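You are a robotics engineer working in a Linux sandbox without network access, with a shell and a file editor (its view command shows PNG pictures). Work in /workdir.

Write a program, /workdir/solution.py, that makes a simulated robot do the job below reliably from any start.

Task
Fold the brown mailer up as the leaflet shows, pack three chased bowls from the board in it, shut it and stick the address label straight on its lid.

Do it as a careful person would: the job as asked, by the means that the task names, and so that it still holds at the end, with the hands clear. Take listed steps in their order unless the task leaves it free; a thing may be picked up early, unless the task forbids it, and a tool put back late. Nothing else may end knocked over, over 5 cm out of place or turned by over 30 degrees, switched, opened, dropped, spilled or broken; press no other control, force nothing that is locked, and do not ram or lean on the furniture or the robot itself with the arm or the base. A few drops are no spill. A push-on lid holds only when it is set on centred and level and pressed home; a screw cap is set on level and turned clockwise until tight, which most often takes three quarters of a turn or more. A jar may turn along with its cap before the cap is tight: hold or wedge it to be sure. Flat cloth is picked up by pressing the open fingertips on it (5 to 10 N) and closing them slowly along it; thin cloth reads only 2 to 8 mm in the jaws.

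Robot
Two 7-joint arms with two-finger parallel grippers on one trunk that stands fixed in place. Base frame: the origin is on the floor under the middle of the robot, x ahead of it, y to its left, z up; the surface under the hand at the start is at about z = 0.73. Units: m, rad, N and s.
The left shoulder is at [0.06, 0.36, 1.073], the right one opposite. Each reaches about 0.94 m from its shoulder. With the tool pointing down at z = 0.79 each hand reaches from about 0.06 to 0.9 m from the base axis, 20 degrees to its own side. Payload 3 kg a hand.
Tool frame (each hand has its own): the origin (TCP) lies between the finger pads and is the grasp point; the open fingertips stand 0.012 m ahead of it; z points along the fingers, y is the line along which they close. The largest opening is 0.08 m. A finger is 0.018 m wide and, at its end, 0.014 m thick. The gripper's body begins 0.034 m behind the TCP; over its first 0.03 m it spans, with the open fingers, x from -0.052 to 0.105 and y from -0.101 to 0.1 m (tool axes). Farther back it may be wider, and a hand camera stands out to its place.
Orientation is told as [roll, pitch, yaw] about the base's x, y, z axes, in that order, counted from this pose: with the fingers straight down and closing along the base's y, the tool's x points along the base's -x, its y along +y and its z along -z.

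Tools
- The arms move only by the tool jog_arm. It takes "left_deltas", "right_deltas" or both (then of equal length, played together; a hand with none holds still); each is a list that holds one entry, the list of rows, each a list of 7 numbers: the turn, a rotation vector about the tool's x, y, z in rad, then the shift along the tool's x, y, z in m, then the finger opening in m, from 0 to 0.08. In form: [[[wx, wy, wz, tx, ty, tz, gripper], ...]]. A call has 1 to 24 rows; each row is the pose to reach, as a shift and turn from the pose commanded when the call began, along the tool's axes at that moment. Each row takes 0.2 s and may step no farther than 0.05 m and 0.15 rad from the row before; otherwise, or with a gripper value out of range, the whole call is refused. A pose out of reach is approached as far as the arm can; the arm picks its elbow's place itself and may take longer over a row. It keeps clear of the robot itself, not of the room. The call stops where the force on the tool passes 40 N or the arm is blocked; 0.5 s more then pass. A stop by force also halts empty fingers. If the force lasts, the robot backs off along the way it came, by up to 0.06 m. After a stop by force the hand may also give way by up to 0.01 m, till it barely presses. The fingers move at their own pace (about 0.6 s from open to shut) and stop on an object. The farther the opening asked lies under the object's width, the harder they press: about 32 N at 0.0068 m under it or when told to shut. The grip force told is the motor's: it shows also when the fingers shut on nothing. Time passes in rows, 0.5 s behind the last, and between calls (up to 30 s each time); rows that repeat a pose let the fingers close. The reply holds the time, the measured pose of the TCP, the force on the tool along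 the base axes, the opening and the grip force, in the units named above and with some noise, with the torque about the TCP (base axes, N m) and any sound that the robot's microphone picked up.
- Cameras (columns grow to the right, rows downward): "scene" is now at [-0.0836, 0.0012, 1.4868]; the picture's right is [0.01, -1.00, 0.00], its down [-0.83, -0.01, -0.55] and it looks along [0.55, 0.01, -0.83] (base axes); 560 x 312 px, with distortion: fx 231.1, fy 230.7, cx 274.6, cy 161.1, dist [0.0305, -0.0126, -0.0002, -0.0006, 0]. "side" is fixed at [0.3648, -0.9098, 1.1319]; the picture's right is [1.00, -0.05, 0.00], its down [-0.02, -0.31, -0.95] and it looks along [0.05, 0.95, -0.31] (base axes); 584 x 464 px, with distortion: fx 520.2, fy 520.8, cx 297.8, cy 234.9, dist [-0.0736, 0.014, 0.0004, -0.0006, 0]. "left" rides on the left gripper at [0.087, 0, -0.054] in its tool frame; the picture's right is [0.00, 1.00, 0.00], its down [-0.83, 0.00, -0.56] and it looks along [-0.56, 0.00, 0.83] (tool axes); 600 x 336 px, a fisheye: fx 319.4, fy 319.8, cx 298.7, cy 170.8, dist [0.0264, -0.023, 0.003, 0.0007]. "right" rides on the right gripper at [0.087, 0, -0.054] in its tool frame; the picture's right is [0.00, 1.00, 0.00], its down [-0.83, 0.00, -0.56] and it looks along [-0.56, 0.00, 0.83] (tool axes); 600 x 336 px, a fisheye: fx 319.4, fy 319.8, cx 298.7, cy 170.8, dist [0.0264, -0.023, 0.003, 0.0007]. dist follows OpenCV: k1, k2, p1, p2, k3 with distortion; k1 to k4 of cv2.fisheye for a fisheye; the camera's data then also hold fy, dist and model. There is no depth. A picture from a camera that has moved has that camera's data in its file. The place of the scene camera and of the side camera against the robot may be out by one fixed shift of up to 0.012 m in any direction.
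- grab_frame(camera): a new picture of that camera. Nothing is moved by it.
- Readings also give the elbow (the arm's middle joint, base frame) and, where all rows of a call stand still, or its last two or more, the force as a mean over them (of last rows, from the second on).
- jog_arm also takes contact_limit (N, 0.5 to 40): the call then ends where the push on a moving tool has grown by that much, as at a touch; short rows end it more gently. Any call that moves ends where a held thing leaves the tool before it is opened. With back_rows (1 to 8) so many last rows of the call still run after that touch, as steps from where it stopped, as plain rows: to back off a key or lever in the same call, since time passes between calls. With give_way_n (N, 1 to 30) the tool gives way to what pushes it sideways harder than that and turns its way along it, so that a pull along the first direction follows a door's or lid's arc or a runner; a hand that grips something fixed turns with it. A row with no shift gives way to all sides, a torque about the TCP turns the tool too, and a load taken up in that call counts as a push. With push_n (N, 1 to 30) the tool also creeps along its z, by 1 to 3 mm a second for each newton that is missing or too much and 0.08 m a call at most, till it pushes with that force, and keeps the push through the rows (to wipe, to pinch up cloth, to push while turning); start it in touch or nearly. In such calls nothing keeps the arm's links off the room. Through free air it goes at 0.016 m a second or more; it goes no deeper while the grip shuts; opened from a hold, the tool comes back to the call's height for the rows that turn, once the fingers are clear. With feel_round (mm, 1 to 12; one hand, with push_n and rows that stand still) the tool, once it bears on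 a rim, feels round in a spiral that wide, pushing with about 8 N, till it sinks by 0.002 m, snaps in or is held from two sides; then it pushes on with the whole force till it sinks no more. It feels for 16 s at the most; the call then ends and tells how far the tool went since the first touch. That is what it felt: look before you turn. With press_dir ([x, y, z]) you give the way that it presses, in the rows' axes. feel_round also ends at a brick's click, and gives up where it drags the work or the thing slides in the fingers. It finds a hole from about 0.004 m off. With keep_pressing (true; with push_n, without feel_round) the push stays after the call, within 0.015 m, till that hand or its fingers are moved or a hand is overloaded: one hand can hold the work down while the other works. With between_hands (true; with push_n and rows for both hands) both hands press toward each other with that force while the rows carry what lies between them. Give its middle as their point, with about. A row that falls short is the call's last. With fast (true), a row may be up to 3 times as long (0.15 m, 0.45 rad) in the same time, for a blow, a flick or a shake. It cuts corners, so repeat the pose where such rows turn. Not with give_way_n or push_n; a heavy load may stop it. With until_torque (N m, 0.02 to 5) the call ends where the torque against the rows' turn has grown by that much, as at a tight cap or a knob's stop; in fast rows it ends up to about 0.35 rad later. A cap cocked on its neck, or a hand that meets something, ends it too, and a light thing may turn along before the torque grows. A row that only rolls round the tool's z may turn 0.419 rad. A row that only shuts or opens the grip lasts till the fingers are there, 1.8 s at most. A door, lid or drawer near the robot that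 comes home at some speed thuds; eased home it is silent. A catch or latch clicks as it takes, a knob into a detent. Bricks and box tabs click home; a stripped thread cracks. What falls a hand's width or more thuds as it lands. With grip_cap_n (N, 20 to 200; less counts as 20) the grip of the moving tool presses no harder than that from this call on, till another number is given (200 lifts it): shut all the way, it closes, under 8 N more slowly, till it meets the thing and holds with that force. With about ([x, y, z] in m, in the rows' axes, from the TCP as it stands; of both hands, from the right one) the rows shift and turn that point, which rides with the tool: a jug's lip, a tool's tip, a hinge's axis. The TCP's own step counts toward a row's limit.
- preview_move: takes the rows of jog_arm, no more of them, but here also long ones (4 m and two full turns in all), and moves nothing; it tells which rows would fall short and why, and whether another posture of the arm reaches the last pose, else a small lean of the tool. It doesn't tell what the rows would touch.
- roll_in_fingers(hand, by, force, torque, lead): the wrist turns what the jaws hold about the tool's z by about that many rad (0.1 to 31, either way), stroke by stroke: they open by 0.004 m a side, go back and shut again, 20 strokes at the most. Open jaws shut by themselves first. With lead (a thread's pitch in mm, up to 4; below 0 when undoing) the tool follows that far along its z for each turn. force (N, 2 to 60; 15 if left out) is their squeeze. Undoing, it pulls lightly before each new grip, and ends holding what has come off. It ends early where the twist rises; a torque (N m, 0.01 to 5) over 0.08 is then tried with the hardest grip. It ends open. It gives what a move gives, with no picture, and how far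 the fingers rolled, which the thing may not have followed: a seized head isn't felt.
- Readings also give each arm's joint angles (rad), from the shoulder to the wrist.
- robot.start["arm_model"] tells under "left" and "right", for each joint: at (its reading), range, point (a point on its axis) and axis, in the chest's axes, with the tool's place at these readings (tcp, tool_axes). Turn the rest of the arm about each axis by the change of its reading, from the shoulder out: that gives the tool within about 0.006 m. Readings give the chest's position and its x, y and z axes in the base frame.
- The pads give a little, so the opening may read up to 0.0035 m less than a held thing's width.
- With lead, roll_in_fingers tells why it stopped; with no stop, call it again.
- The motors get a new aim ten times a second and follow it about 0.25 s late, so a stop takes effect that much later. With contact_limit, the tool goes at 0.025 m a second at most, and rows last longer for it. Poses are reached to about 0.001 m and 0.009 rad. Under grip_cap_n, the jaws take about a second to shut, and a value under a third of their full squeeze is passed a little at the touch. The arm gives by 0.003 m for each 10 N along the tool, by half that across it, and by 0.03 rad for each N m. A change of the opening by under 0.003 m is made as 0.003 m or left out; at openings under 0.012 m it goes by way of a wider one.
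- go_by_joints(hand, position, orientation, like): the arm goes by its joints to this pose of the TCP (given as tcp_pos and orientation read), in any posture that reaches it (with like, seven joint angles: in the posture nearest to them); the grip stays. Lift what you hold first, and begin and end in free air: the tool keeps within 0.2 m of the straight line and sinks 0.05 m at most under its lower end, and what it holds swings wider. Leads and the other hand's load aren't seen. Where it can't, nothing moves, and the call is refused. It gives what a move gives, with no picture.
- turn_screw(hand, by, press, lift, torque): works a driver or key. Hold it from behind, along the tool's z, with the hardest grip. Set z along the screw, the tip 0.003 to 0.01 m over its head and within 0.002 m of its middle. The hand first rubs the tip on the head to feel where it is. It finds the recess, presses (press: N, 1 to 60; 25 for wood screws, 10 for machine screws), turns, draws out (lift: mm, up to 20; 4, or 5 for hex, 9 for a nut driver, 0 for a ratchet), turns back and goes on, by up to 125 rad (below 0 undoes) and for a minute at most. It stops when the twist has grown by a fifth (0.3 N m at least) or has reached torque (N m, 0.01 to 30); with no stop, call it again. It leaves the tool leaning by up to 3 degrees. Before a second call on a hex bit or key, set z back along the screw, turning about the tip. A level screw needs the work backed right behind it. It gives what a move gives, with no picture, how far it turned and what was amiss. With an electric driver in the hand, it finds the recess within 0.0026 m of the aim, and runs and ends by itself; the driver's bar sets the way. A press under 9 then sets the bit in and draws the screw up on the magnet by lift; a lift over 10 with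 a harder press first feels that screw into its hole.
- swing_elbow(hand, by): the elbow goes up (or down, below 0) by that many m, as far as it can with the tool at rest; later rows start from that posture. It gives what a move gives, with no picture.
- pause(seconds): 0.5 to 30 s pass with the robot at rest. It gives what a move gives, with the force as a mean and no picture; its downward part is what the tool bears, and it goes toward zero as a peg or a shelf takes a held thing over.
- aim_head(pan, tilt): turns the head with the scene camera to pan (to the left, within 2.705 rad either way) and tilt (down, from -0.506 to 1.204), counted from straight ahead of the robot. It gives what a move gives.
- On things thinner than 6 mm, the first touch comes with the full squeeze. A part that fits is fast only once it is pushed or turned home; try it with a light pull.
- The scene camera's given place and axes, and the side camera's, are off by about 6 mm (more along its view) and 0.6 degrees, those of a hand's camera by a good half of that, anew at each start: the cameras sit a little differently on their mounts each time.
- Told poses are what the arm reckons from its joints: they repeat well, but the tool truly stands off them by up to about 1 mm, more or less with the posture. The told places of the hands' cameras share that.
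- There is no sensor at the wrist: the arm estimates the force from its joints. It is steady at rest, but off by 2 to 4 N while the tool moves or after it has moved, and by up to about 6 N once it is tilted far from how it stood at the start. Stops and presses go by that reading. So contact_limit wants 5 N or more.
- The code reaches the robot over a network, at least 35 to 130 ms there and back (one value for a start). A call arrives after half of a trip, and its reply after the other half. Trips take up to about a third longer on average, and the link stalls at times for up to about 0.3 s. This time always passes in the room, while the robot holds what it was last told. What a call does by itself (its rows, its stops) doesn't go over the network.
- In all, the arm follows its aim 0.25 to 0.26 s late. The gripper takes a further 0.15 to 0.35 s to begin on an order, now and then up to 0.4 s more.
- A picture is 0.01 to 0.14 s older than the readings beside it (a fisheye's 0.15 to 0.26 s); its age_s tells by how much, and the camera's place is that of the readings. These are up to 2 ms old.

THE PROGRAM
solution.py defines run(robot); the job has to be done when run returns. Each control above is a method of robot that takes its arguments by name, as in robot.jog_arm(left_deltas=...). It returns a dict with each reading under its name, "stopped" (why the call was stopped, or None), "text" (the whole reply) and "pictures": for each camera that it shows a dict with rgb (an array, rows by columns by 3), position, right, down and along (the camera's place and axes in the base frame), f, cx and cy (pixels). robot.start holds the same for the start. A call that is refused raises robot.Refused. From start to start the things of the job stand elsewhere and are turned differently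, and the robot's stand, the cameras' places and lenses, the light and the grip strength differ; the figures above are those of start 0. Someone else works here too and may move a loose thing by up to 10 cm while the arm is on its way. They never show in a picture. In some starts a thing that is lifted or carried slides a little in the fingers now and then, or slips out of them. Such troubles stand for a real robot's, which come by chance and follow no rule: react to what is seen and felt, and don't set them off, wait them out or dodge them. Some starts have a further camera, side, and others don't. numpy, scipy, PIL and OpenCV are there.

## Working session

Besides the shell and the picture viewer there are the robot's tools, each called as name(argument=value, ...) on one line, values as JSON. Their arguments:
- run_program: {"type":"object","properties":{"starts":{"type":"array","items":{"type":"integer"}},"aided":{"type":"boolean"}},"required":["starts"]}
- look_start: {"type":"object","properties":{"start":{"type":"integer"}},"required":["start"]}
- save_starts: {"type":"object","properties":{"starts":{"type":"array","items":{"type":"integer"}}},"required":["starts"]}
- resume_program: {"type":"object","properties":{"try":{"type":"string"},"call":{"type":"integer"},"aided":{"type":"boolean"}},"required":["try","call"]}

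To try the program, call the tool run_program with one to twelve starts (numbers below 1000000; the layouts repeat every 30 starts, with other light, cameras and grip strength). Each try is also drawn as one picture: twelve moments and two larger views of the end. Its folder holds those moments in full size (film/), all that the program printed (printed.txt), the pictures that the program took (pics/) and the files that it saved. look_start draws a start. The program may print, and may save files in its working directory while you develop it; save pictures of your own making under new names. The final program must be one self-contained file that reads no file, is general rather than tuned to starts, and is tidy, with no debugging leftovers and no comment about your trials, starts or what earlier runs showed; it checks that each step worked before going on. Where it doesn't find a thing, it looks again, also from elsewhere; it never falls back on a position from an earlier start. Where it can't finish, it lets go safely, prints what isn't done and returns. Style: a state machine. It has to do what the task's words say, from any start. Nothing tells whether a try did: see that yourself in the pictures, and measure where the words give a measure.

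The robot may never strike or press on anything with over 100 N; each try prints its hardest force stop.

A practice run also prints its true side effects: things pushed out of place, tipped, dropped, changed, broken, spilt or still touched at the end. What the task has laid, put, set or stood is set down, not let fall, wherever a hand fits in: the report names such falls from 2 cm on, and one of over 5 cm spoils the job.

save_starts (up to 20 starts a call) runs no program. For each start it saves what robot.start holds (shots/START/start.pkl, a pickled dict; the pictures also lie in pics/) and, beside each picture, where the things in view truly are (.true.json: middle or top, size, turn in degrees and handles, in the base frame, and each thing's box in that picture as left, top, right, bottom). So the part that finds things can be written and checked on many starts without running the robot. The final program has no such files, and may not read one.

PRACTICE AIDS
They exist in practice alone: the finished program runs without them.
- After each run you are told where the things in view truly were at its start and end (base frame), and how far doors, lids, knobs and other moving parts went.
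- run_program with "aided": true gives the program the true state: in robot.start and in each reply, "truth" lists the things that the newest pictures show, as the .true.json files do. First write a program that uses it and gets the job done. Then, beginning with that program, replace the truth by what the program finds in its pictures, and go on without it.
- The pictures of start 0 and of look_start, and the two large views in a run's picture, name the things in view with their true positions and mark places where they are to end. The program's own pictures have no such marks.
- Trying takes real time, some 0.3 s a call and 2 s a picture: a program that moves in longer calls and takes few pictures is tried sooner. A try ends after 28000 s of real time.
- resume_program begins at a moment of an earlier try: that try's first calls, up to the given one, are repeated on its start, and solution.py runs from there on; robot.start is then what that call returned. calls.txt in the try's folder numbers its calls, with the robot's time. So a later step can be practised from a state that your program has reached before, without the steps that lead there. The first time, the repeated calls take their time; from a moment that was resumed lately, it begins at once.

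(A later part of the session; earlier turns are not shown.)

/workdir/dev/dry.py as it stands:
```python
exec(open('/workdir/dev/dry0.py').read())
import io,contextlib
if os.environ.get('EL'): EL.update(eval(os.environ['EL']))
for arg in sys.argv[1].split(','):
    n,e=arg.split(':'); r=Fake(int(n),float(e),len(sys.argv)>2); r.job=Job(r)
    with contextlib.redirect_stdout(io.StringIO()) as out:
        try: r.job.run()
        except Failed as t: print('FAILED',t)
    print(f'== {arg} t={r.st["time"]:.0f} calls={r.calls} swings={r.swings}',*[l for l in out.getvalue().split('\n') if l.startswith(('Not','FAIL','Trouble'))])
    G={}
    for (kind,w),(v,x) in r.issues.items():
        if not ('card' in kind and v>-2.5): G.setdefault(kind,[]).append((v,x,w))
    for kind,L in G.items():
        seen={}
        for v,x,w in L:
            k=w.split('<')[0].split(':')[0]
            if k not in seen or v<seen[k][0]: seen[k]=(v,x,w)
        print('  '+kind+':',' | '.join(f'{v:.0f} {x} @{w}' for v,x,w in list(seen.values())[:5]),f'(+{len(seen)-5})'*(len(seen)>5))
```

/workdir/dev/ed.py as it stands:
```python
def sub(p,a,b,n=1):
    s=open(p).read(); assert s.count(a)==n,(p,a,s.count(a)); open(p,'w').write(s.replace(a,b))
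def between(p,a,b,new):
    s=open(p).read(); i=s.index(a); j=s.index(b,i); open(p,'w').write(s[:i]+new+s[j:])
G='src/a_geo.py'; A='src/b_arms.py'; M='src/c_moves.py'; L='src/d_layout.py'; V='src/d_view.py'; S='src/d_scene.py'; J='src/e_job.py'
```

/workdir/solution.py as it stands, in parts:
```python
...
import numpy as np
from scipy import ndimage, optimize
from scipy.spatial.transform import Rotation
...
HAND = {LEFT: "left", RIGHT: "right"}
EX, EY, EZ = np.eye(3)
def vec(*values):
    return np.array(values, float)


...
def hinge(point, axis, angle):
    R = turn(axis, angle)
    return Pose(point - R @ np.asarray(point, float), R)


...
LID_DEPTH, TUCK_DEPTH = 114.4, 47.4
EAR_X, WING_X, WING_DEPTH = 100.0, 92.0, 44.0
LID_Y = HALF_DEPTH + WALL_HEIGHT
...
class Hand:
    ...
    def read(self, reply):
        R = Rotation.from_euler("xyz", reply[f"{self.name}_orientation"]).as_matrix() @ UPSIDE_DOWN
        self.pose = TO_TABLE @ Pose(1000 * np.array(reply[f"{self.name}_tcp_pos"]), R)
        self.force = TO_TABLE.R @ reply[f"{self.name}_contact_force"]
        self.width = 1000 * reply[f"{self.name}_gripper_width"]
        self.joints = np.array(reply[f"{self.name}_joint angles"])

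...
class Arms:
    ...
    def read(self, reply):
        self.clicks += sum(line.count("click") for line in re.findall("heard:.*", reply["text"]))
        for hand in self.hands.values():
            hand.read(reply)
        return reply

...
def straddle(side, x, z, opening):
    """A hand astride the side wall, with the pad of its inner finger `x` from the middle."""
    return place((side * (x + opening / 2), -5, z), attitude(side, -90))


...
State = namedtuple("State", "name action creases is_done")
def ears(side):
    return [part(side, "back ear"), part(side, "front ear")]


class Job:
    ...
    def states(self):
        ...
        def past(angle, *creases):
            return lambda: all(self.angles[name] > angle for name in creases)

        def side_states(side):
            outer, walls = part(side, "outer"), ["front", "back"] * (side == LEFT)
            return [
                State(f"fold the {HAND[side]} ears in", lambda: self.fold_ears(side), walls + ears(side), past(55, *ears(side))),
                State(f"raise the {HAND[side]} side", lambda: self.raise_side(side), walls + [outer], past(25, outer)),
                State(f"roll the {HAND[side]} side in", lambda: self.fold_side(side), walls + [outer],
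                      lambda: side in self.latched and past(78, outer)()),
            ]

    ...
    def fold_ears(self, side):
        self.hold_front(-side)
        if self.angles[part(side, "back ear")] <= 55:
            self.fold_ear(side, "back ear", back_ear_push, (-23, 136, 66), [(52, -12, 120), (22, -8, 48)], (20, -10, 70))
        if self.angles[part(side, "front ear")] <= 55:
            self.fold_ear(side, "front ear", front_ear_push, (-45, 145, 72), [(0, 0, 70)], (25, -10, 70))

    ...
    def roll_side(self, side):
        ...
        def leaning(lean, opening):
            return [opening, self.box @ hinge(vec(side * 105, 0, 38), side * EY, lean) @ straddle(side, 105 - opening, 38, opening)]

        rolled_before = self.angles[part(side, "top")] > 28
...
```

```bash
cd /workdir; sed -n '1162p;1621p' solution.py; python3 - <<'E'
exec(open('dev/ed.py').read())
sub(G,'from scipy import ndimage, optimize','from scipy import optimize')
sub(G,'EAR_X, WING_X, WING_DEPTH = 100.0, 92.0, 44.0','EAR_X, WING_X = 100.0, 92.0')
sub(J,'''            return [opening, self.box @ hinge(vec(side * 105, 0, 38), side * EY, lean) @ straddle(side, 105 - opening, 38, opening)]
''','''            tilt = hinge(vec(side * 105, 0, 38), side * EY, lean)
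            return [opening, self.box @ tilt @ straddle(side, 105 - opening, 38, opening)]
''')
sub(J,'''            State(f"fold the {HAND[side]} ears in", lambda: self.fold_ears(side), walls + ears(side), past(55, *ears(side))),
''','''            State(f"fold the {HAND[side]} ears in", lambda: self.fold_ears(side), walls + ears(side),
                      past(55, *ears(side))),
''')
E
grep -n "ndimage\|WING_DEPTH" dev/*.py | head -3; dev/final; awk 'length>125{print FILENAME": "FNR}' solution.py; python3 dev/dry.py 9:465 | cut -c1-200; python3 -c "import solution"; cp solution.py dev/final_v1.py
```

```text
                State(f"fold the {HAND[side]} ears in", lambda: self.fold_ears(side), walls + ears(side), past(55, *ears(side))),
            return [opening, self.box @ hinge(vec(side * 105, 0, 38), side * EY, lean) @ straddle(side, 105 - opening, 38, opening)]
== 9:465 t=818 calls=281 swings=108
  gap: 19 body/body @start_tuck:9<fold_tuck:5 
```

run_program(starts=[129,111,120,121,123,126,130,133,134,138,140,143], aided=false)

```text
start 129: the program ran to its end; ended at 1011 s after 539 calls; force stops 0; side effects: none; picture: runs/117_start129/film.png
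truly, at the start (base frame, m): brown mailer middle [0.589, -0.006, 0.731], turned -111.0 degrees; chased bowl middle [0.603, 0.317, 0.751], turned -102.0 degrees; brown mailer inside top [0.593, -0.007, 0.733], turned -111.0 degrees; chased bowl middle [0.789, 0.279, 0.751], turned -102.0 degrees; chased bowl middle [0.696, 0.298, 0.751], turned -102.0 degrees; address label middle [0.67, -0.384, 0.805], turned -113.0 degrees; brown mailer right back ear middle [0.623, -0.153, 0.731], turned to 0.0 degrees (shut 90.0, open 0.0); brown mailer right inner wall middle [0.522, -0.182, 0.731], turned to 0.0 degrees (shut 90.0, open 0.0); brown mailer right wall top middle [0.532, -0.155, 0.731], turned to 0.0 degrees (shut 90.0, open 0.0); brown mailer right outer wall middle [0.543, -0.127, 0.731], turned to -0.0 degrees (shut 90.0, open 0.0); brown mailer right lid wing middle [0.709, -0.171, 0.731], turned to 0.0 degrees (shut 90.0, open 0.0); label feeder middle [0.71, -0.401, 0.767], turned -113.0 degrees; brown mailer right front ear middle [0.465, -0.093, 0.731], turned to -0.0 degrees (shut 90.0, open 0.0); brown mailer back wall middle [0.669, -0.036, 0.731], turned to -0.0 degrees (shut 90.0, open 0.0); brown mailer lid middle [0.747, -0.066, 0.731], turned to -0.0 degrees (shut 90.0, open 0.0); brown mailer tuck flap middle [0.822, -0.095, 0.731], turned to -0.0 degrees (shut 90.0, open 0.0)
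truly, at the end (base frame, m): brown mailer middle [0.538, 0.002, 0.731], turned -90.0 degrees; chased bowl middle [0.565, -0.044, 0.744], turned -91.0 degrees; brown mailer inside top [0.542, 0.002, 0.733], turned -90.0 degrees; chased bowl middle [0.567, 0.055, 0.744], turned -117.0 degrees; chased bowl middle [0.53, 0.007, 0.744], turned -103.0 degrees; address label middle [0.532, -0.022, 0.784], turned -91.0 degrees; brown mailer right wall top middle [0.538, -0.098, 0.785], turned to 88.0 degrees (shut 90.0, open 0.0); brown mailer left wall top middle [0.539, 0.102, 0.785], turned to 84.3 degrees (shut 90.0, open 0.0); brown mailer right front ear middle [0.505, -0.098, 0.757], turned to 89.5 degrees (shut 90.0, open 0.0); brown mailer left front ear middle [0.505, 0.102, 0.757], turned to 89.5 degrees (shut 90.0, open 0.0); brown mailer right lid wing middle [0.538, -0.09, 0.763], turned to 88.8 degrees (shut 90.0, open 0.0); brown mailer left lid wing middle [0.538, 0.094, 0.763], turned to 88.8 degrees (shut 90.0, open 0.0); brown mailer right outer wall middle [0.538, -0.102, 0.758], turned to 89.5 degrees (shut 90.0, open 0.0); brown mailer left outer wall middle [0.539, 0.106, 0.758], turned to 89.5 degrees (shut 90.0, open 0.0); brown mailer left inner wall middle [0.539, 0.098, 0.759], turned to 94.9 degrees (shut 90.0, open 0.0); brown mailer right inner wall middle [0.538, -0.094, 0.759], turned to 91.2 degrees (shut 90.0, open 0.0)
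truly, parts that move: brown mailer right back ear turns from 90 (shut) to 0 (open) degrees: 0 at the start, -30.2 to 136.2 on the way, 89.5 at the end; brown mailer right inner wall turns from 90 (shut) to 0 (open) degrees: 0 at the start, 0 to 108.2 on the way, 91.2 at the end; brown mailer right wall top turns from 90 (shut) to 0 (open) degrees: 0 at the start, 0 to 99.2 on the way, 88 at the end; brown mailer right outer wall turns from 90 (shut) to 0 (open) degrees: -0 at the start, -0 to 90.5 on the way, 89.5 at the end; brown mailer right lid wing turns from 90 (shut) to 0 (open) degrees: 0 at the start, 0 to 153.4 on the way, 88.8 at the end; brown mailer right front ear turns from 90 (shut) to 0 (open) degrees: -0 at the start, -62.7 to 143.5 on the way, 89.5 at the end; brown mailer back wall turns from 90 (shut) to 0 (open) degrees: -0 at the start, -0.1 to 148.8 on the way, 90.8 at the end; brown mailer lid turns from 90 (shut) to 0 (open) degrees: -0 at the start, -1.4 to 91.5 on the way, 91.5 at the end
find the things, attempt 1
lift the front wall, attempt 1
crease the front wall, attempt 1
start the back crease, attempt 1
lift the back wall, attempt 1
crease the back wall, attempt 1
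fold the left ears in, attempt 1
raise the left side, attempt 1
roll the left side in, attempt 1
fold the right ears in, attempt 1
raise the right side, attempt 1
roll the right side in, attempt 1
pack the bowls, attempt 1
fold the tuck flap, attempt 1
fold the left wing, attempt 1
fold the right wing, attempt 1
bend the lid forward, attempt 1
shut the lid, attempt 1
stick the label on, attempt 1

start 111: the program ran to its end; ended at 337 s after 178 calls; force stops 0; side effects: none; picture: runs/117_start111/film.png
truly, at the start (base frame, m): brown mailer middle [0.616, 0.13, 0.731], turned -79.0 degrees; chased bowl middle [0.662, 0.46, 0.751], turned -77.0 degrees; brown mailer inside top [0.62, 0.131, 0.733], turned -79.0 degrees; chased bowl middle [0.755, 0.482, 0.751], turned -77.0 degrees; chased bowl middle [0.847, 0.503, 0.751], turned -77.0 degrees; address label middle [0.7, -0.219, 0.805], turned -83.0 degrees; brown mailer right front ear middle [0.558, -0.009, 0.731], turned to -0.0 degrees (shut 90.0, open 0.0); brown mailer left front ear middle [0.509, 0.237, 0.731], turned to -0.0 degrees (shut 90.0, open 0.0); brown mailer left inner wall middle [0.579, 0.316, 0.731], turned to 0.0 degrees (shut 90.0, open 0.0); brown mailer left wall top middle [0.585, 0.287, 0.731], turned to 0.0 degrees (shut 90.0, open 0.0); brown mailer front wall middle [0.532, 0.114, 0.731], turned to 0.0 degrees (shut 90.0, open 0.0); brown mailer right outer wall middle [0.641, 0.003, 0.731], turned to -0.0 degrees (shut 90.0, open 0.0); brown mailer right wall top middle [0.647, -0.026, 0.731], turned to 0.0 degrees (shut 90.0, open 0.0); brown mailer left outer wall middle [0.59, 0.258, 0.731], turned to -0.0 degrees (shut 90.0, open 0.0); brown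 mailer right inner wall middle [0.653, -0.055, 0.731], turned to 0.0 degrees (shut 90.0, open 0.0); brown mailer right back ear middle [0.723, 0.024, 0.731], turned to 0.0 degrees (shut 90.0, open 0.0)
truly, at the end (base frame, m): brown mailer middle [0.586, 0.083, 0.732], turned -90.0 degrees; chased bowl middle [0.662, 0.46, 0.751], turned -77.0 degrees; brown mailer inside top [0.59, 0.083, 0.733], turned -90.0 degrees; chased bowl middle [0.755, 0.482, 0.751], turned -77.0 degrees; chased bowl middle [0.847, 0.503, 0.751], turned -77.0 degrees; address label middle [0.7, -0.219, 0.805], turned -83.0 degrees; brown mailer right front ear middle [0.514, -0.04, 0.757], turned to -27.7 degrees (shut 90.0, open 0.0); brown mailer left front ear middle [0.516, 0.206, 0.757], turned to -27.7 degrees (shut 90.0, open 0.0); brown mailer right wall top middle [0.585, -0.077, 0.732], turned to 0.0 degrees (shut 90.0, open 0.0); brown mailer right inner wall middle [0.585, -0.106, 0.732], turned to -0.0 degrees (shut 90.0, open 0.0); brown mailer left wall top middle [0.587, 0.243, 0.732], turned to -0.0 degrees (shut 90.0, open 0.0); brown mailer right outer wall middle [0.586, -0.047, 0.732], turned to 0.3 degrees (shut 90.0, open 0.0); brown mailer left outer wall middle [0.587, 0.213, 0.732], turned to -0.0 degrees (shut 90.0, open 0.0); brown mailer left inner wall middle [0.588, 0.272, 0.731], turned to 0.0 degrees (shut 90.0, open 0.0); brown mailer front wall middle [0.527, 0.083, 0.758], turned to 89.0 degrees (shut 90.0, open 0.0); brown mailer right back ear middle [0.662, -0.044, 0.749], turned to 0.5 degrees (shut 90.0, open 0.0)
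truly, parts that move: brown mailer right front ear turns from 90 (shut) to 0 (open) degrees: -0 at the start, -58.7 to -0 on the way, -27.7 at the end; brown mailer left front ear turns from 90 (shut) to 0 (open) degrees: -0 at the start, -58.7 to -0 on the way, -27.7 at the end; brown mailer left inner wall turns from 90 (shut) to 0 (open) degrees: 0 at the start, 0 to 0 on the way, 0 at the end; brown mailer left wall top turns from 90 (shut) to 0 (open) degrees: 0 at the start, 0 to 0 on the way, -0 at the end; brown mailer front wall turns from 90 (shut) to 0 (open) degrees: 0 at the start, -0.2 to 156.7 on the way, 89 at the end; brown mailer right outer wall turns from 90 (shut) to 0 (open) degrees: -0 at the start, -0 to 0.5 on the way, 0.3 at the end; brown mailer right wall top turns from 90 (shut) to 0 (open) degrees: 0 at the start, 0 to 0 on the way, 0 at the end; brown mailer left outer wall turns from 90 (shut) to 0 (open) degrees: -0 at the start, -0 to 0.6 on the way, -0 at the end
find the things, attempt 1
lift the front wall, attempt 1
crease the front wall, attempt 1
start the back crease, attempt 1
lift the back wall, attempt 1
crease the back wall, attempt 1
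Trouble: out of reach, approached as far as the arm can: row 5 (row 5: the arm is stretched; short by 0.016 m and 0.0 rad)
crease the back wall, attempt 2
Trouble: out of reach, approached as far as the arm can: row 5 (row 5: the arm is stretched; short by 0.027 m and 0.0 rad)
crease the back wall, attempt 3
Trouble: out of reach, approached as far as the arm can: row 5 (row 5: the arm is stretched; short by 0.025 m and 0.0 rad)
Not done: crease the back wall; fold the left ears in; raise the left side; roll the left side in; fold the right ears in; raise the right side; roll the right side in; pack the bowls; fold the tuck flap; fold the left wing; fold the right wing; bend the lid forward; shut the lid; stick the label on

start 120: the program ran to its end; ended at 1050 s after 582 calls; force stops 0; side effects: none; picture: runs/117_start120/film.png
truly, at the start (base frame, m): brown mailer middle [0.393, 0.006, 0.731], turned -53.0 degrees; chased bowl middle [0.536, 0.387, 0.751], turned -75.0 degrees; brown mailer inside top [0.396, 0.008, 0.733], turned -53.0 degrees; chased bowl middle [0.444, 0.362, 0.751], turned -75.0 degrees; chased bowl middle [0.352, 0.338, 0.751], turned -75.0 degrees; address label middle [0.427, -0.37, 0.805], turned -116.0 degrees; brown mailer right outer wall middle [0.471, -0.098, 0.731], turned to -0.0 degrees (shut 90.0, open 0.0); brown mailer right wall top middle [0.489, -0.122, 0.731], turned to 0.0 degrees (shut 90.0, open 0.0); brown mailer right back ear middle [0.536, -0.044, 0.731], turned to 0.0 degrees (shut 90.0, open 0.0); board middle [0.444, 0.362, 0.735], turned -75.0 degrees; brown mailer right inner wall middle [0.507, -0.146, 0.731], turned to 0.0 degrees (shut 90.0, open 0.0); brown mailer right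 front ear middle [0.402, -0.146, 0.731], turned to -0.0 degrees (shut 90.0, open 0.0); brown mailer back wall middle [0.462, 0.057, 0.731], turned to -0.0 degrees (shut 90.0, open 0.0); brown mailer left lid wing middle [0.463, 0.197, 0.731], turned to 0.0 degrees (shut 90.0, open 0.0); brown mailer right lid wing middle [0.597, 0.02, 0.731], turned to 0.0 degrees (shut 90.0, open 0.0); brown mailer front wall middle [0.325, -0.046, 0.731], turned to 0.0 degrees (shut 90.0, open 0.0)
truly, at the end (base frame, m): brown mailer middle [0.485, 0.003, 0.731], turned -87.0 degrees; chased bowl middle [0.512, -0.041, 0.744], turned -57.0 degrees; brown mailer inside top [0.489, 0.003, 0.733], turned -87.0 degrees; chased bowl middle [0.511, 0.054, 0.744], turned -87.0 degrees; chased bowl middle [0.475, 0.004, 0.744], turned -74.0 degrees; address label middle [0.48, -0.02, 0.784], turned -88.0 degrees; brown mailer left wall top middle [0.48, 0.103, 0.785], turned to 86.0 degrees (shut 90.0, open 0.0); brown mailer right wall top middle [0.49, -0.098, 0.785], turned to 88.2 degrees (shut 90.0, open 0.0); brown mailer left front ear middle [0.446, 0.101, 0.757], turned to 89.5 degrees (shut 90.0, open 0.0); brown mailer right front ear middle [0.456, -0.099, 0.757], turned to 89.5 degrees (shut 90.0, open 0.0); brown mailer left lid wing middle [0.48, 0.095, 0.763], turned to 88.8 degrees (shut 90.0, open 0.0); brown mailer left outer wall middle [0.479, 0.106, 0.758], turned to 89.5 degrees (shut 90.0, open 0.0); brown mailer left inner wall middle [0.48, 0.099, 0.759], turned to 93.2 degrees (shut 90.0, open 0.0); brown mailer right lid wing middle [0.489, -0.09, 0.763], turned to 88.8 degrees (shut 90.0, open 0.0); brown mailer right outer wall middle [0.49, -0.101, 0.758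], turned to 89.5 degrees (shut 90.0, open 0.0); brown mailer right inner wall middle [0.489, -0.094, 0.759], turned to 91.0 degrees (shut 90.0, open 0.0)
truly, parts that move: brown mailer right outer wall turns from 90 (shut) to 0 (open) degrees: -0 at the start, -0 to 90.5 on the way, 89.5 at the end; brown mailer right wall top turns from 90 (shut) to 0 (open) degrees: 0 at the start, 0 to 99.2 on the way, 88.2 at the end; brown mailer right back ear turns from 90 (shut) to 0 (open) degrees: 0 at the start, -33.7 to 136.5 on the way, 89.5 at the end; brown mailer right inner wall turns from 90 (shut) to 0 (open) degrees: 0 at the start, 0 to 105.3 on the way, 91 at the end; brown mailer right front ear turns from 90 (shut) to 0 (open) degrees: -0 at the start, -56.7 to 145.5 on the way, 89.5 at the end; brown mailer back wall turns from 90 (shut) to 0 (open) degrees: -0 at the start, -0 to 149.7 on the way, 90.8 at the end; brown mailer left lid wing turns from 90 (shut) to 0 (open) degrees: 0 at the start, 0 to 155.2 on the way, 88.8 at the end; brown mailer right lid wing turns from 90 (shut) to 0 (open) degrees: 0 at the start, 0 to 151.2 on the way, 88.8 at the end
find the things, attempt 1
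lift the front wall, attempt 1
crease the front wall, attempt 1
start the back crease, attempt 1
lift the back wall, attempt 1
crease the back wall, attempt 1
fold the left ears in, attempt 1
raise the left side, attempt 1
roll the left side in, attempt 1
fold the right ears in, attempt 1
raise the right side, attempt 1
roll the right side in, attempt 1
pack the bowls, attempt 1
fold the tuck flap, attempt 1
fold the left wing, attempt 1
fold the right wing, attempt 1
bend the lid forward, attempt 1
shut the lid, attempt 1
stick the label on, attempt 1

start 121: the program ran to its end; ended at 1049 s after 555 calls; force stops 0; side effects: none; picture: runs/117_start121/film.png
truly, at the start (base frame, m): brown mailer middle [0.602, 0.049, 0.731], turned -93.0 degrees; chased bowl middle [0.708, 0.426, 0.751], turned -80.0 degrees; brown mailer inside top [0.606, 0.049, 0.733], turned -93.0 degrees; chased bowl middle [0.52, 0.394, 0.751], turned -80.0 degrees; chased bowl middle [0.614, 0.41, 0.751], turned -80.0 degrees; address label middle [0.597, -0.358, 0.805], turned -55.0 degrees; label feeder middle [0.632, -0.333, 0.767], turned -55.0 degrees; brown mailer right inner wall middle [0.592, -0.14, 0.731], turned to 0.0 degrees (shut 90.0, open 0.0); brown mailer right wall top middle [0.594, -0.111, 0.731], turned to 0.0 degrees (shut 90.0, open 0.0); brown mailer right back ear middle [0.68, -0.081, 0.731], turned to 0.0 degrees (shut 90.0, open 0.0); brown mailer right outer wall middle [0.595, -0.081, 0.731], turned to -0.0 degrees (shut 90.0, open 0.0); board middle [0.614, 0.41, 0.735], turned -80.0 degrees; brown mailer left front ear middle [0.525, 0.179, 0.731], turned to -0.0 degrees (shut 90.0, open 0.0); brown mailer left inner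 wall middle [0.613, 0.238, 0.731], turned to 0.0 degrees (shut 90.0, open 0.0); brown mailer right lid wing middle [0.767, -0.071, 0.731], turned to 0.0 degrees (shut 90.0, open 0.0); brown mailer right front ear middle [0.511, -0.072, 0.731], turned to -0.0 degrees (shut 90.0, open 0.0)
truly, at the end (base frame, m): brown mailer middle [0.51, 0.0, 0.731], turned -88.0 degrees; chased bowl middle [0.536, -0.049, 0.744], turned -66.0 degrees; brown mailer inside top [0.514, 0.0, 0.733], turned -88.0 degrees; chased bowl middle [0.534, 0.049, 0.744], turned -90.0 degrees; chased bowl middle [0.5, 0.001, 0.744], turned -79.0 degrees; address label middle [0.509, -0.023, 0.784], turned -87.0 degrees; brown mailer left wall top middle [0.506, 0.1, 0.785], turned to 85.9 degrees (shut 90.0, open 0.0); brown mailer right wall top middle [0.514, -0.1, 0.785], turned to 88.3 degrees (shut 90.0, open 0.0); brown mailer left front ear middle [0.472, 0.099, 0.757], turned to 89.5 degrees (shut 90.0, open 0.0); brown mailer right front ear middle [0.481, -0.101, 0.757], turned to 89.5 degrees (shut 90.0, open 0.0); brown mailer left lid wing middle [0.506, 0.093, 0.763], turned to 88.8 degrees (shut 90.0, open 0.0); brown mailer left outer wall middle [0.506, 0.104, 0.758], turned to 89.5 degrees (shut 90.0, open 0.0); brown mailer left inner wall middle [0.506, 0.097, 0.759], turned to 93.3 degrees (shut 90.0, open 0.0); brown mailer right lid wing middle [0.514, -0.092, 0.763], turned to 88.8 degrees (shut 90.0, open 0.0); brown mailer right outer wall middle [0.514, -0.103, 0.758], turned to 89.5 degrees (shut 90.0, open 0.0); brown mailer right inner wall middle [0.514, -0.096, 0.759], turned to 90.9 degrees (shut 90.0, open 0.0)
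truly, parts that move: brown mailer right inner wall turns from 90 (shut) to 0 (open) degrees: 0 at the start, 0 to 108.2 on the way, 90.9 at the end; brown mailer right wall top turns from 90 (shut) to 0 (open) degrees: 0 at the start, 0 to 99.2 on the way, 88.3 at the end; brown mailer right back ear turns from 90 (shut) to 0 (open) degrees: 0 at the start, -31.8 to 138.4 on the way, 89.5 at the end; brown mailer right outer wall turns from 90 (shut) to 0 (open) degrees: -0 at the start, -0 to 90.5 on the way, 89.5 at the end; brown mailer left front ear turns from 90 (shut) to 0 (open) degrees: -0 at the start, -54.5 to 144.9 on the way, 89.5 at the end; brown mailer left inner wall turns from 90 (shut) to 0 (open) degrees: 0 at the start, 0 to 110.1 on the way, 93.3 at the end; brown mailer right lid wing turns from 90 (shut) to 0 (open) degrees: 0 at the start, 0 to 151.4 on the way, 88.8 at the end; brown mailer right front ear turns from 90 (shut) to 0 (open) degrees: -0 at the start, -54.5 to 146.6 on the way, 89.5 at the end
find the things, attempt 1
lift the front wall, attempt 1
crease the front wall, attempt 1
start the back crease, attempt 1
lift the back wall, attempt 1
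crease the back wall, attempt 1
fold the left ears in, attempt 1
raise the left side, attempt 1
roll the left side in, attempt 1
fold the right ears in, attempt 1
raise the right side, attempt 1
roll the right side in, attempt 1
pack the bowls, attempt 1
fold the tuck flap, attempt 1
fold the left wing, attempt 1
fold the right wing, attempt 1
bend the lid forward, attempt 1
shut the lid, attempt 1
stick the label on, attempt 1

start 123: the program ran to its end; ended at 1012 s after 557 calls; force stops 0; side effects: none; picture: runs/117_start123/film.png
truly, at the start (base frame, m): brown mailer middle [0.487, -0.014, 0.731], turned -108.0 degrees; chased bowl middle [0.409, 0.331, 0.751], turned -77.0 degrees; brown mailer inside top [0.491, -0.015, 0.733], turned -108.0 degrees; chased bowl middle [0.594, 0.373, 0.751], turned -77.0 degrees; chased bowl middle [0.501, 0.352, 0.751], turned -77.0 degrees; address label middle [0.422, -0.297, 0.805], turned -94.0 degrees; brown mailer back wall middle [0.568, -0.039, 0.731], turned to -0.0 degrees (shut 90.0, open 0.0); brown mailer front wall middle [0.405, 0.012, 0.731], turned to 0.0 degrees (shut 90.0, open 0.0); brown mailer right outer wall middle [0.447, -0.137, 0.731], turned to -0.0 degrees (shut 90.0, open 0.0); brown mailer right back ear middle [0.529, -0.159, 0.731], turned to 0.0 degrees (shut 90.0, open 0.0); brown mailer right wall top middle [0.438, -0.166, 0.731], turned to 0.0 degrees (shut 90.0, open 0.0); brown mailer right front ear middle [0.368, -0.108, 0.731], turned to -0.0 degrees (shut 90.0, open 0.0); board middle [0.501, 0.352, 0.735], turned -77.0 degrees; brown mailer right inner wall middle [0.43, -0.194, 0.731], turned to 0.0 degrees (shut 90.0, open 0.0); brown mailer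 left outer wall middle [0.526, 0.11, 0.731], turned to -0.0 degrees (shut 90.0, open 0.0); brown mailer lid middle [0.648, -0.065, 0.731], turned to -0.0 degrees (shut 90.0, open 0.0)
truly, at the end (base frame, m): brown mailer middle [0.511, 0.005, 0.731], turned -88.0 degrees; chased bowl middle [0.537, -0.042, 0.744], turned -63.0 degrees; brown mailer inside top [0.515, 0.005, 0.733], turned -88.0 degrees; chased bowl middle [0.534, 0.056, 0.744], turned -87.0 degrees; chased bowl middle [0.501, 0.006, 0.744], turned -75.0 degrees; address label middle [0.507, -0.019, 0.784], turned -88.0 degrees; brown mailer left wall top middle [0.507, 0.105, 0.785], turned to 81.1 degrees (shut 90.0, open 0.0); brown mailer right wall top middle [0.515, -0.095, 0.785], turned to 86.7 degrees (shut 90.0, open 0.0); brown mailer left front ear middle [0.473, 0.104, 0.757], turned to 89.5 degrees (shut 90.0, open 0.0); brown mailer right front ear middle [0.482, -0.096, 0.757], turned to 89.5 degrees (shut 90.0, open 0.0); brown mailer left lid wing middle [0.507, 0.097, 0.763], turned to 88.8 degrees (shut 90.0, open 0.0); brown mailer left outer wall middle [0.507, 0.109, 0.758], turned to 89.5 degrees (shut 90.0, open 0.0); brown mailer left inner wall middle [0.507, 0.101, 0.76], turned to 98.0 degrees (shut 90.0, open 0.0); brown mailer right lid wing middle [0.515, -0.087, 0.763], turned to 88.8 degrees (shut 90.0, open 0.0); brown mailer right outer wall middle [0.516, -0.098, 0.758], turned to 89.5 degrees (shut 90.0, open 0.0); brown mailer right inner wall middle [0.515, -0.091, 0.759], turned to 92.5 degrees (shut 90.0, open 0.0)
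truly, parts that move: brown mailer back wall turns from 90 (shut) to 0 (open) degrees: -0 at the start, -0 to 150 on the way, 90.8 at the end; brown mailer front wall turns from 90 (shut) to 0 (open) degrees: 0 at the start, 0 to 155.2 on the way, 89.4 at the end; brown mailer right outer wall turns from 90 (shut) to 0 (open) degrees: -0 at the start, -0 to 90.5 on the way, 89.5 at the end; brown mailer right back ear turns from 90 (shut) to 0 (open) degrees: 0 at the start, -34.6 to 137.5 on the way, 89.5 at the end; brown mailer right wall top turns from 90 (shut) to 0 (open) degrees: 0 at the start, 0 to 99.2 on the way, 86.7 at the end; brown mailer right front ear turns from 90 (shut) to 0 (open) degrees: -0 at the start, -54.4 to 145.9 on the way, 89.5 at the end; brown mailer right inner wall turns from 90 (shut) to 0 (open) degrees: 0 at the start, 0 to 107.6 on the way, 92.5 at the end; brown mailer left outer wall turns from 90 (shut) to 0 (open) degrees: -0 at the start, -0 to 90.5 on the way, 89.5 at the end
find the things, attempt 1
lift the front wall, attempt 1
crease the front wall, attempt 1
start the back crease, attempt 1
lift the back wall, attempt 1
crease the back wall, attempt 1
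fold the left ears in, attempt 1
raise the left side, attempt 1
roll the left side in, attempt 1
fold the right ears in, attempt 1
raise the right side, attempt 1
roll the right side in, attempt 1
pack the bowls, attempt 1
fold the tuck flap, attempt 1
fold the left wing, attempt 1
fold the right wing, attempt 1
bend the lid forward, attempt 1
shut the lid, attempt 1
stick the label on, attempt 1

start 126: the program ran to its end; ended at 1058 s after 548 calls; force stops 0; side effects: none; picture: runs/117_start126/film.png
truly, at the start (base frame, m): brown mailer middle [0.538, -0.015, 0.731], turned -80.0 degrees; chased bowl middle [0.618, 0.39, 0.751], turned -91.0 degrees; brown mailer inside top [0.542, -0.014, 0.733], turned -80.0 degrees; chased bowl middle [0.523, 0.392, 0.751], turned -91.0 degrees; chased bowl middle [0.713, 0.388, 0.751], turned -91.0 degrees; address label middle [0.506, -0.341, 0.805], turned -116.0 degrees; board middle [0.618, 0.39, 0.735], turned -91.0 degrees; brown mailer right outer wall middle [0.561, -0.143, 0.731], turned to -0.0 degrees (shut 90.0, open 0.0); brown mailer right wall top middle [0.566, -0.172, 0.731], turned to 0.0 degrees (shut 90.0, open 0.0); brown mailer right inner wall middle [0.572, -0.201, 0.731], turned to 0.0 degrees (shut 90.0, open 0.0); brown mailer right back ear middle [0.643, -0.123, 0.731], turned to 0.0 degrees (shut 90.0, open 0.0); brown mailer right front ear middle [0.477, -0.154, 0.731], turned to -0.0 degrees (shut 90.0, open 0.0); brown mailer left inner wall middle [0.504, 0.171, 0.731], turned to 0.0 degrees (shut 90.0, open 0.0); brown mailer back wall middle [0.622, 0.001, 0.731], turned to -0.0 degrees (shut 90.0, open 0.0); brown mailer front wall middle [0.454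, -0.03, 0.731], turned to 0.0 degrees (shut 90.0, open 0.0); brown mailer right lid wing middle [0.726, -0.093, 0.731], turned to 0.0 degrees (shut 90.0, open 0.0)
truly, at the end (base frame, m): brown mailer middle [0.508, 0.001, 0.731], turned -89.0 degrees; chased bowl middle [0.535, -0.042, 0.744], turned -81.0 degrees; brown mailer inside top [0.512, 0.001, 0.733], turned -89.0 degrees; chased bowl middle [0.536, 0.046, 0.744], turned -102.0 degrees; chased bowl middle [0.5, 0.003, 0.744], turned -91.0 degrees; address label middle [0.508, -0.023, 0.784], turned -89.0 degrees; brown mailer left wall top middle [0.506, 0.101, 0.785], turned to 86.4 degrees (shut 90.0, open 0.0); brown mailer right wall top middle [0.511, -0.099, 0.785], turned to 85.3 degrees (shut 90.0, open 0.0); brown mailer left front ear middle [0.472, 0.1, 0.757], turned to 89.5 degrees (shut 90.0, open 0.0); brown mailer right front ear middle [0.478, -0.1, 0.757], turned to 89.5 degrees (shut 90.0, open 0.0); brown mailer left lid wing middle [0.506, 0.093, 0.763], turned to 88.8 degrees (shut 90.0, open 0.0); brown mailer left outer wall middle [0.506, 0.104, 0.758], turned to 89.5 degrees (shut 90.0, open 0.0); brown mailer right lid wing middle [0.511, -0.091, 0.763], turned to 89.9 degrees (shut 90.0, open 0.0); brown mailer left inner wall middle [0.506, 0.097, 0.759], turned to 92.9 degrees (shut 90.0, open 0.0); brown mailer right outer wall middle [0.511, -0.103, 0.758], turned to 89.5 degrees (shut 90.0, open 0.0); brown mailer right inner wall middle [0.511, -0.095, 0.759], turned to 93.9 degrees (shut 90.0, open 0.0)
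truly, parts that move: brown mailer right outer wall turns from 90 (shut) to 0 (open) degrees: -0 at the start, -0 to 90.5 on the way, 89.5 at the end; brown mailer right wall top turns from 90 (shut) to 0 (open) degrees: 0 at the start, 0 to 99.3 on the way, 85.3 at the end; brown mailer right inner wall turns from 90 (shut) to 0 (open) degrees: 0 at the start, 0 to 110.7 on the way, 93.9 at the end; brown mailer right back ear turns from 90 (shut) to 0 (open) degrees: 0 at the start, -32.7 to 136.2 on the way, 89.5 at the end; brown mailer right front ear turns from 90 (shut) to 0 (open) degrees: -0 at the start, -51.5 to 144.6 on the way, 89.5 at the end; brown mailer left inner wall turns from 90 (shut) to 0 (open) degrees: 0 at the start, 0 to 110.8 on the way, 92.9 at the end; brown mailer back wall turns from 90 (shut) to 0 (open) degrees: -0 at the start, -0 to 149.5 on the way, 90.8 at the end; brown mailer front wall turns from 90 (shut) to 0 (open) degrees: 0 at the start, 0 to 154.3 on the way, 89.4 at the end
find the things, attempt 1
lift the front wall, attempt 1
crease the front wall, attempt 1
start the back crease, attempt 1
lift the back wall, attempt 1
crease the back wall, attempt 1
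fold the left ears in, attempt 1
raise the left side, attempt 1
roll the left side in, attempt 1
fold the right ears in, attempt 1
raise the right side, attempt 1
roll the right side in, attempt 1
pack the bowls, attempt 1
fold the tuck flap, attempt 1
fold the left wing, attempt 1
fold the right wing, attempt 1
bend the lid forward, attempt 1
shut the lid, attempt 1
stick the label on, attempt 1

start 130: the program ran to its end; ended at 1159 s after 640 calls; force stops 1, the hardest at 40 N; side effects: none; picture: runs/117_start130/film.png
truly, at the start (base frame, m): brown mailer middle [0.492, 0.034, 0.731], turned -115.0 degrees; chased bowl middle [0.494, 0.367, 0.751], turned -85.0 degrees; brown mailer inside top [0.495, 0.032, 0.733], turned -115.0 degrees; chased bowl middle [0.683, 0.384, 0.751], turned -85.0 degrees; chased bowl middle [0.589, 0.375, 0.751], turned -85.0 degrees; address label middle [0.493, -0.302, 0.805], turned -98.0 degrees; brown mailer right outer wall middle [0.437, -0.084, 0.731], turned to -0.0 degrees (shut 90.0, open 0.0); brown mailer right back ear middle [0.515, -0.116, 0.731], turned to 0.0 degrees (shut 90.0, open 0.0); brown mailer right wall top middle [0.425, -0.111, 0.731], turned to 0.0 degrees (shut 90.0, open 0.0); brown mailer back wall middle [0.569, -0.002, 0.731], turned to -0.0 degrees (shut 90.0, open 0.0); board middle [0.589, 0.375, 0.735], turned -85.0 degrees; brown mailer right inner wall middle [0.412, -0.138, 0.731], turned to 0.0 degrees (shut 90.0, open 0.0); brown mailer right front ear middle [0.362, -0.045, 0.731], turned to -0.0 degrees (shut 90.0, open 0.0); brown mailer front wall middle [0.414, 0.07, 0.731], turned to 0.0 degrees (shut 90.0, open 0.0); brown mailer right lid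 wing middle [0.6, -0.139, 0.731], turned to 0.0 degrees (shut 90.0, open 0.0); brown mailer left front ear middle [0.468, 0.184, 0.731], turned to -0.0 degrees (shut 90.0, open 0.0)
truly, at the end (base frame, m): brown mailer middle [0.512, -0.001, 0.731], turned -89.0 degrees; chased bowl middle [0.502, 0.004, 0.744], turned -75.0 degrees; brown mailer inside top [0.516, -0.001, 0.733], turned -89.0 degrees; chased bowl middle [0.539, -0.053, 0.744], turned -67.0 degrees; chased bowl middle [0.539, 0.049, 0.744], turned -90.0 degrees; address label middle [0.512, -0.024, 0.784], turned -89.0 degrees; brown mailer left wall top middle [0.51, 0.099, 0.785], turned to 85.8 degrees (shut 90.0, open 0.0); brown mailer right wall top middle [0.514, -0.101, 0.785], turned to 82.7 degrees (shut 90.0, open 0.0); brown mailer left front ear middle [0.476, 0.098, 0.757], turned to 89.5 degrees (shut 90.0, open 0.0); brown mailer right front ear middle [0.481, -0.102, 0.757], turned to 89.5 degrees (shut 90.0, open 0.0); brown mailer left lid wing middle [0.51, 0.092, 0.763], turned to 88.8 degrees (shut 90.0, open 0.0); brown mailer left outer wall middle [0.509, 0.103, 0.758], turned to 89.5 degrees (shut 90.0, open 0.0); brown mailer left inner wall middle [0.51, 0.096, 0.759], turned to 93.4 degrees (shut 90.0, open 0.0); brown mailer right lid wing middle [0.514, -0.093, 0.763], turned to 89.0 degrees (shut 90.0, open 0.0); brown mailer right outer wall middle [0.514, -0.104, 0.758], turned to 89.5 degrees (shut 90.0, open 0.0); brown mailer right inner wall middle [0.514, -0.097, 0.759], turned to 96.5 degrees (shut 90.0, open 0.0)
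truly, parts that move: brown mailer right outer wall turns from 90 (shut) to 0 (open) degrees: -0 at the start, -0 to 90.5 on the way, 89.5 at the end; brown mailer right back ear turns from 90 (shut) to 0 (open) degrees: 0 at the start, -29.2 to 138.2 on the way, 89.5 at the end; brown mailer right wall top turns from 90 (shut) to 0 (open) degrees: 0 at the start, 0 to 99.2 on the way, 82.7 at the end; brown mailer back wall turns from 90 (shut) to 0 (open) degrees: -0 at the start, -0 to 148.6 on the way, 90.8 at the end; brown mailer right inner wall turns from 90 (shut) to 0 (open) degrees: 0 at the start, 0 to 109.3 on the way, 96.5 at the end; brown mailer right front ear turns from 90 (shut) to 0 (open) degrees: -0 at the start, -53.7 to 143.5 on the way, 89.5 at the end; brown mailer front wall turns from 90 (shut) to 0 (open) degrees: 0 at the start, -0.1 to 155 on the way, 89.4 at the end; brown mailer right lid wing turns from 90 (shut) to 0 (open) degrees: 0 at the start, -0.6 to 154 on the way, 89 at the end
find the things, attempt 1
lift the front wall, attempt 1
crease the front wall, attempt 1
start the back crease, attempt 1
lift the back wall, attempt 1
crease the back wall, attempt 1
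fold the left ears in, attempt 1
raise the left side, attempt 1
roll the left side in, attempt 1
roll the left side in, attempt 2
fold the right ears in, attempt 1
raise the right side, attempt 1
roll the right side in, attempt 1
pack the bowls, attempt 1
Trouble: what was held has slipped out of the fingers
pack the bowls, attempt 2
fold the tuck flap, attempt 1
fold the left wing, attempt 1
fold the right wing, attempt 1
bend the lid forward, attempt 1
shut the lid, attempt 1
stick the label on, attempt 1

start 133: the program ran to its end; ended at 1027 s after 551 calls; force stops 1, the hardest at 40 N; side effects: none; picture: runs/117_start133/film.png
truly, at the start (base frame, m): brown mailer middle [0.59, 0.002, 0.731], turned -67.0 degrees; chased bowl middle [0.69, 0.332, 0.751], turned -82.0 degrees; brown mailer inside top [0.593, 0.004, 0.733], turned -67.0 degrees; chased bowl middle [0.596, 0.319, 0.751], turned -82.0 degrees; chased bowl middle [0.502, 0.306, 0.751], turned -82.0 degrees; address label middle [0.537, -0.373, 0.805], turned -97.0 degrees; brown mailer right front ear middle [0.562, -0.147, 0.731], turned to -0.0 degrees (shut 90.0, open 0.0); brown mailer right outer wall middle [0.641, -0.117, 0.731], turned to -0.0 degrees (shut 90.0, open 0.0); board middle [0.596, 0.319, 0.735], turned -82.0 degrees; brown mailer right wall top middle [0.652, -0.145, 0.731], turned to 0.0 degrees (shut 90.0, open 0.0); brown mailer right inner wall middle [0.664, -0.172, 0.731], turned to 0.0 degrees (shut 90.0, open 0.0); brown mailer left inner wall middle [0.515, 0.176, 0.731], turned to 0.0 degrees (shut 90.0, open 0.0); brown mailer front wall middle [0.511, -0.031, 0.731], turned to 0.0 degrees (shut 90.0, open 0.0); brown mailer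 right back ear middle [0.717, -0.08, 0.731], turned to 0.0 degrees (shut 90.0, open 0.0); brown mailer left wall top middle [0.527, 0.149, 0.731], turned to 0.0 degrees (shut 90.0, open 0.0); brown mailer back wall middle [0.668, 0.036, 0.731], turned to -0.0 degrees (shut 90.0, open 0.0)
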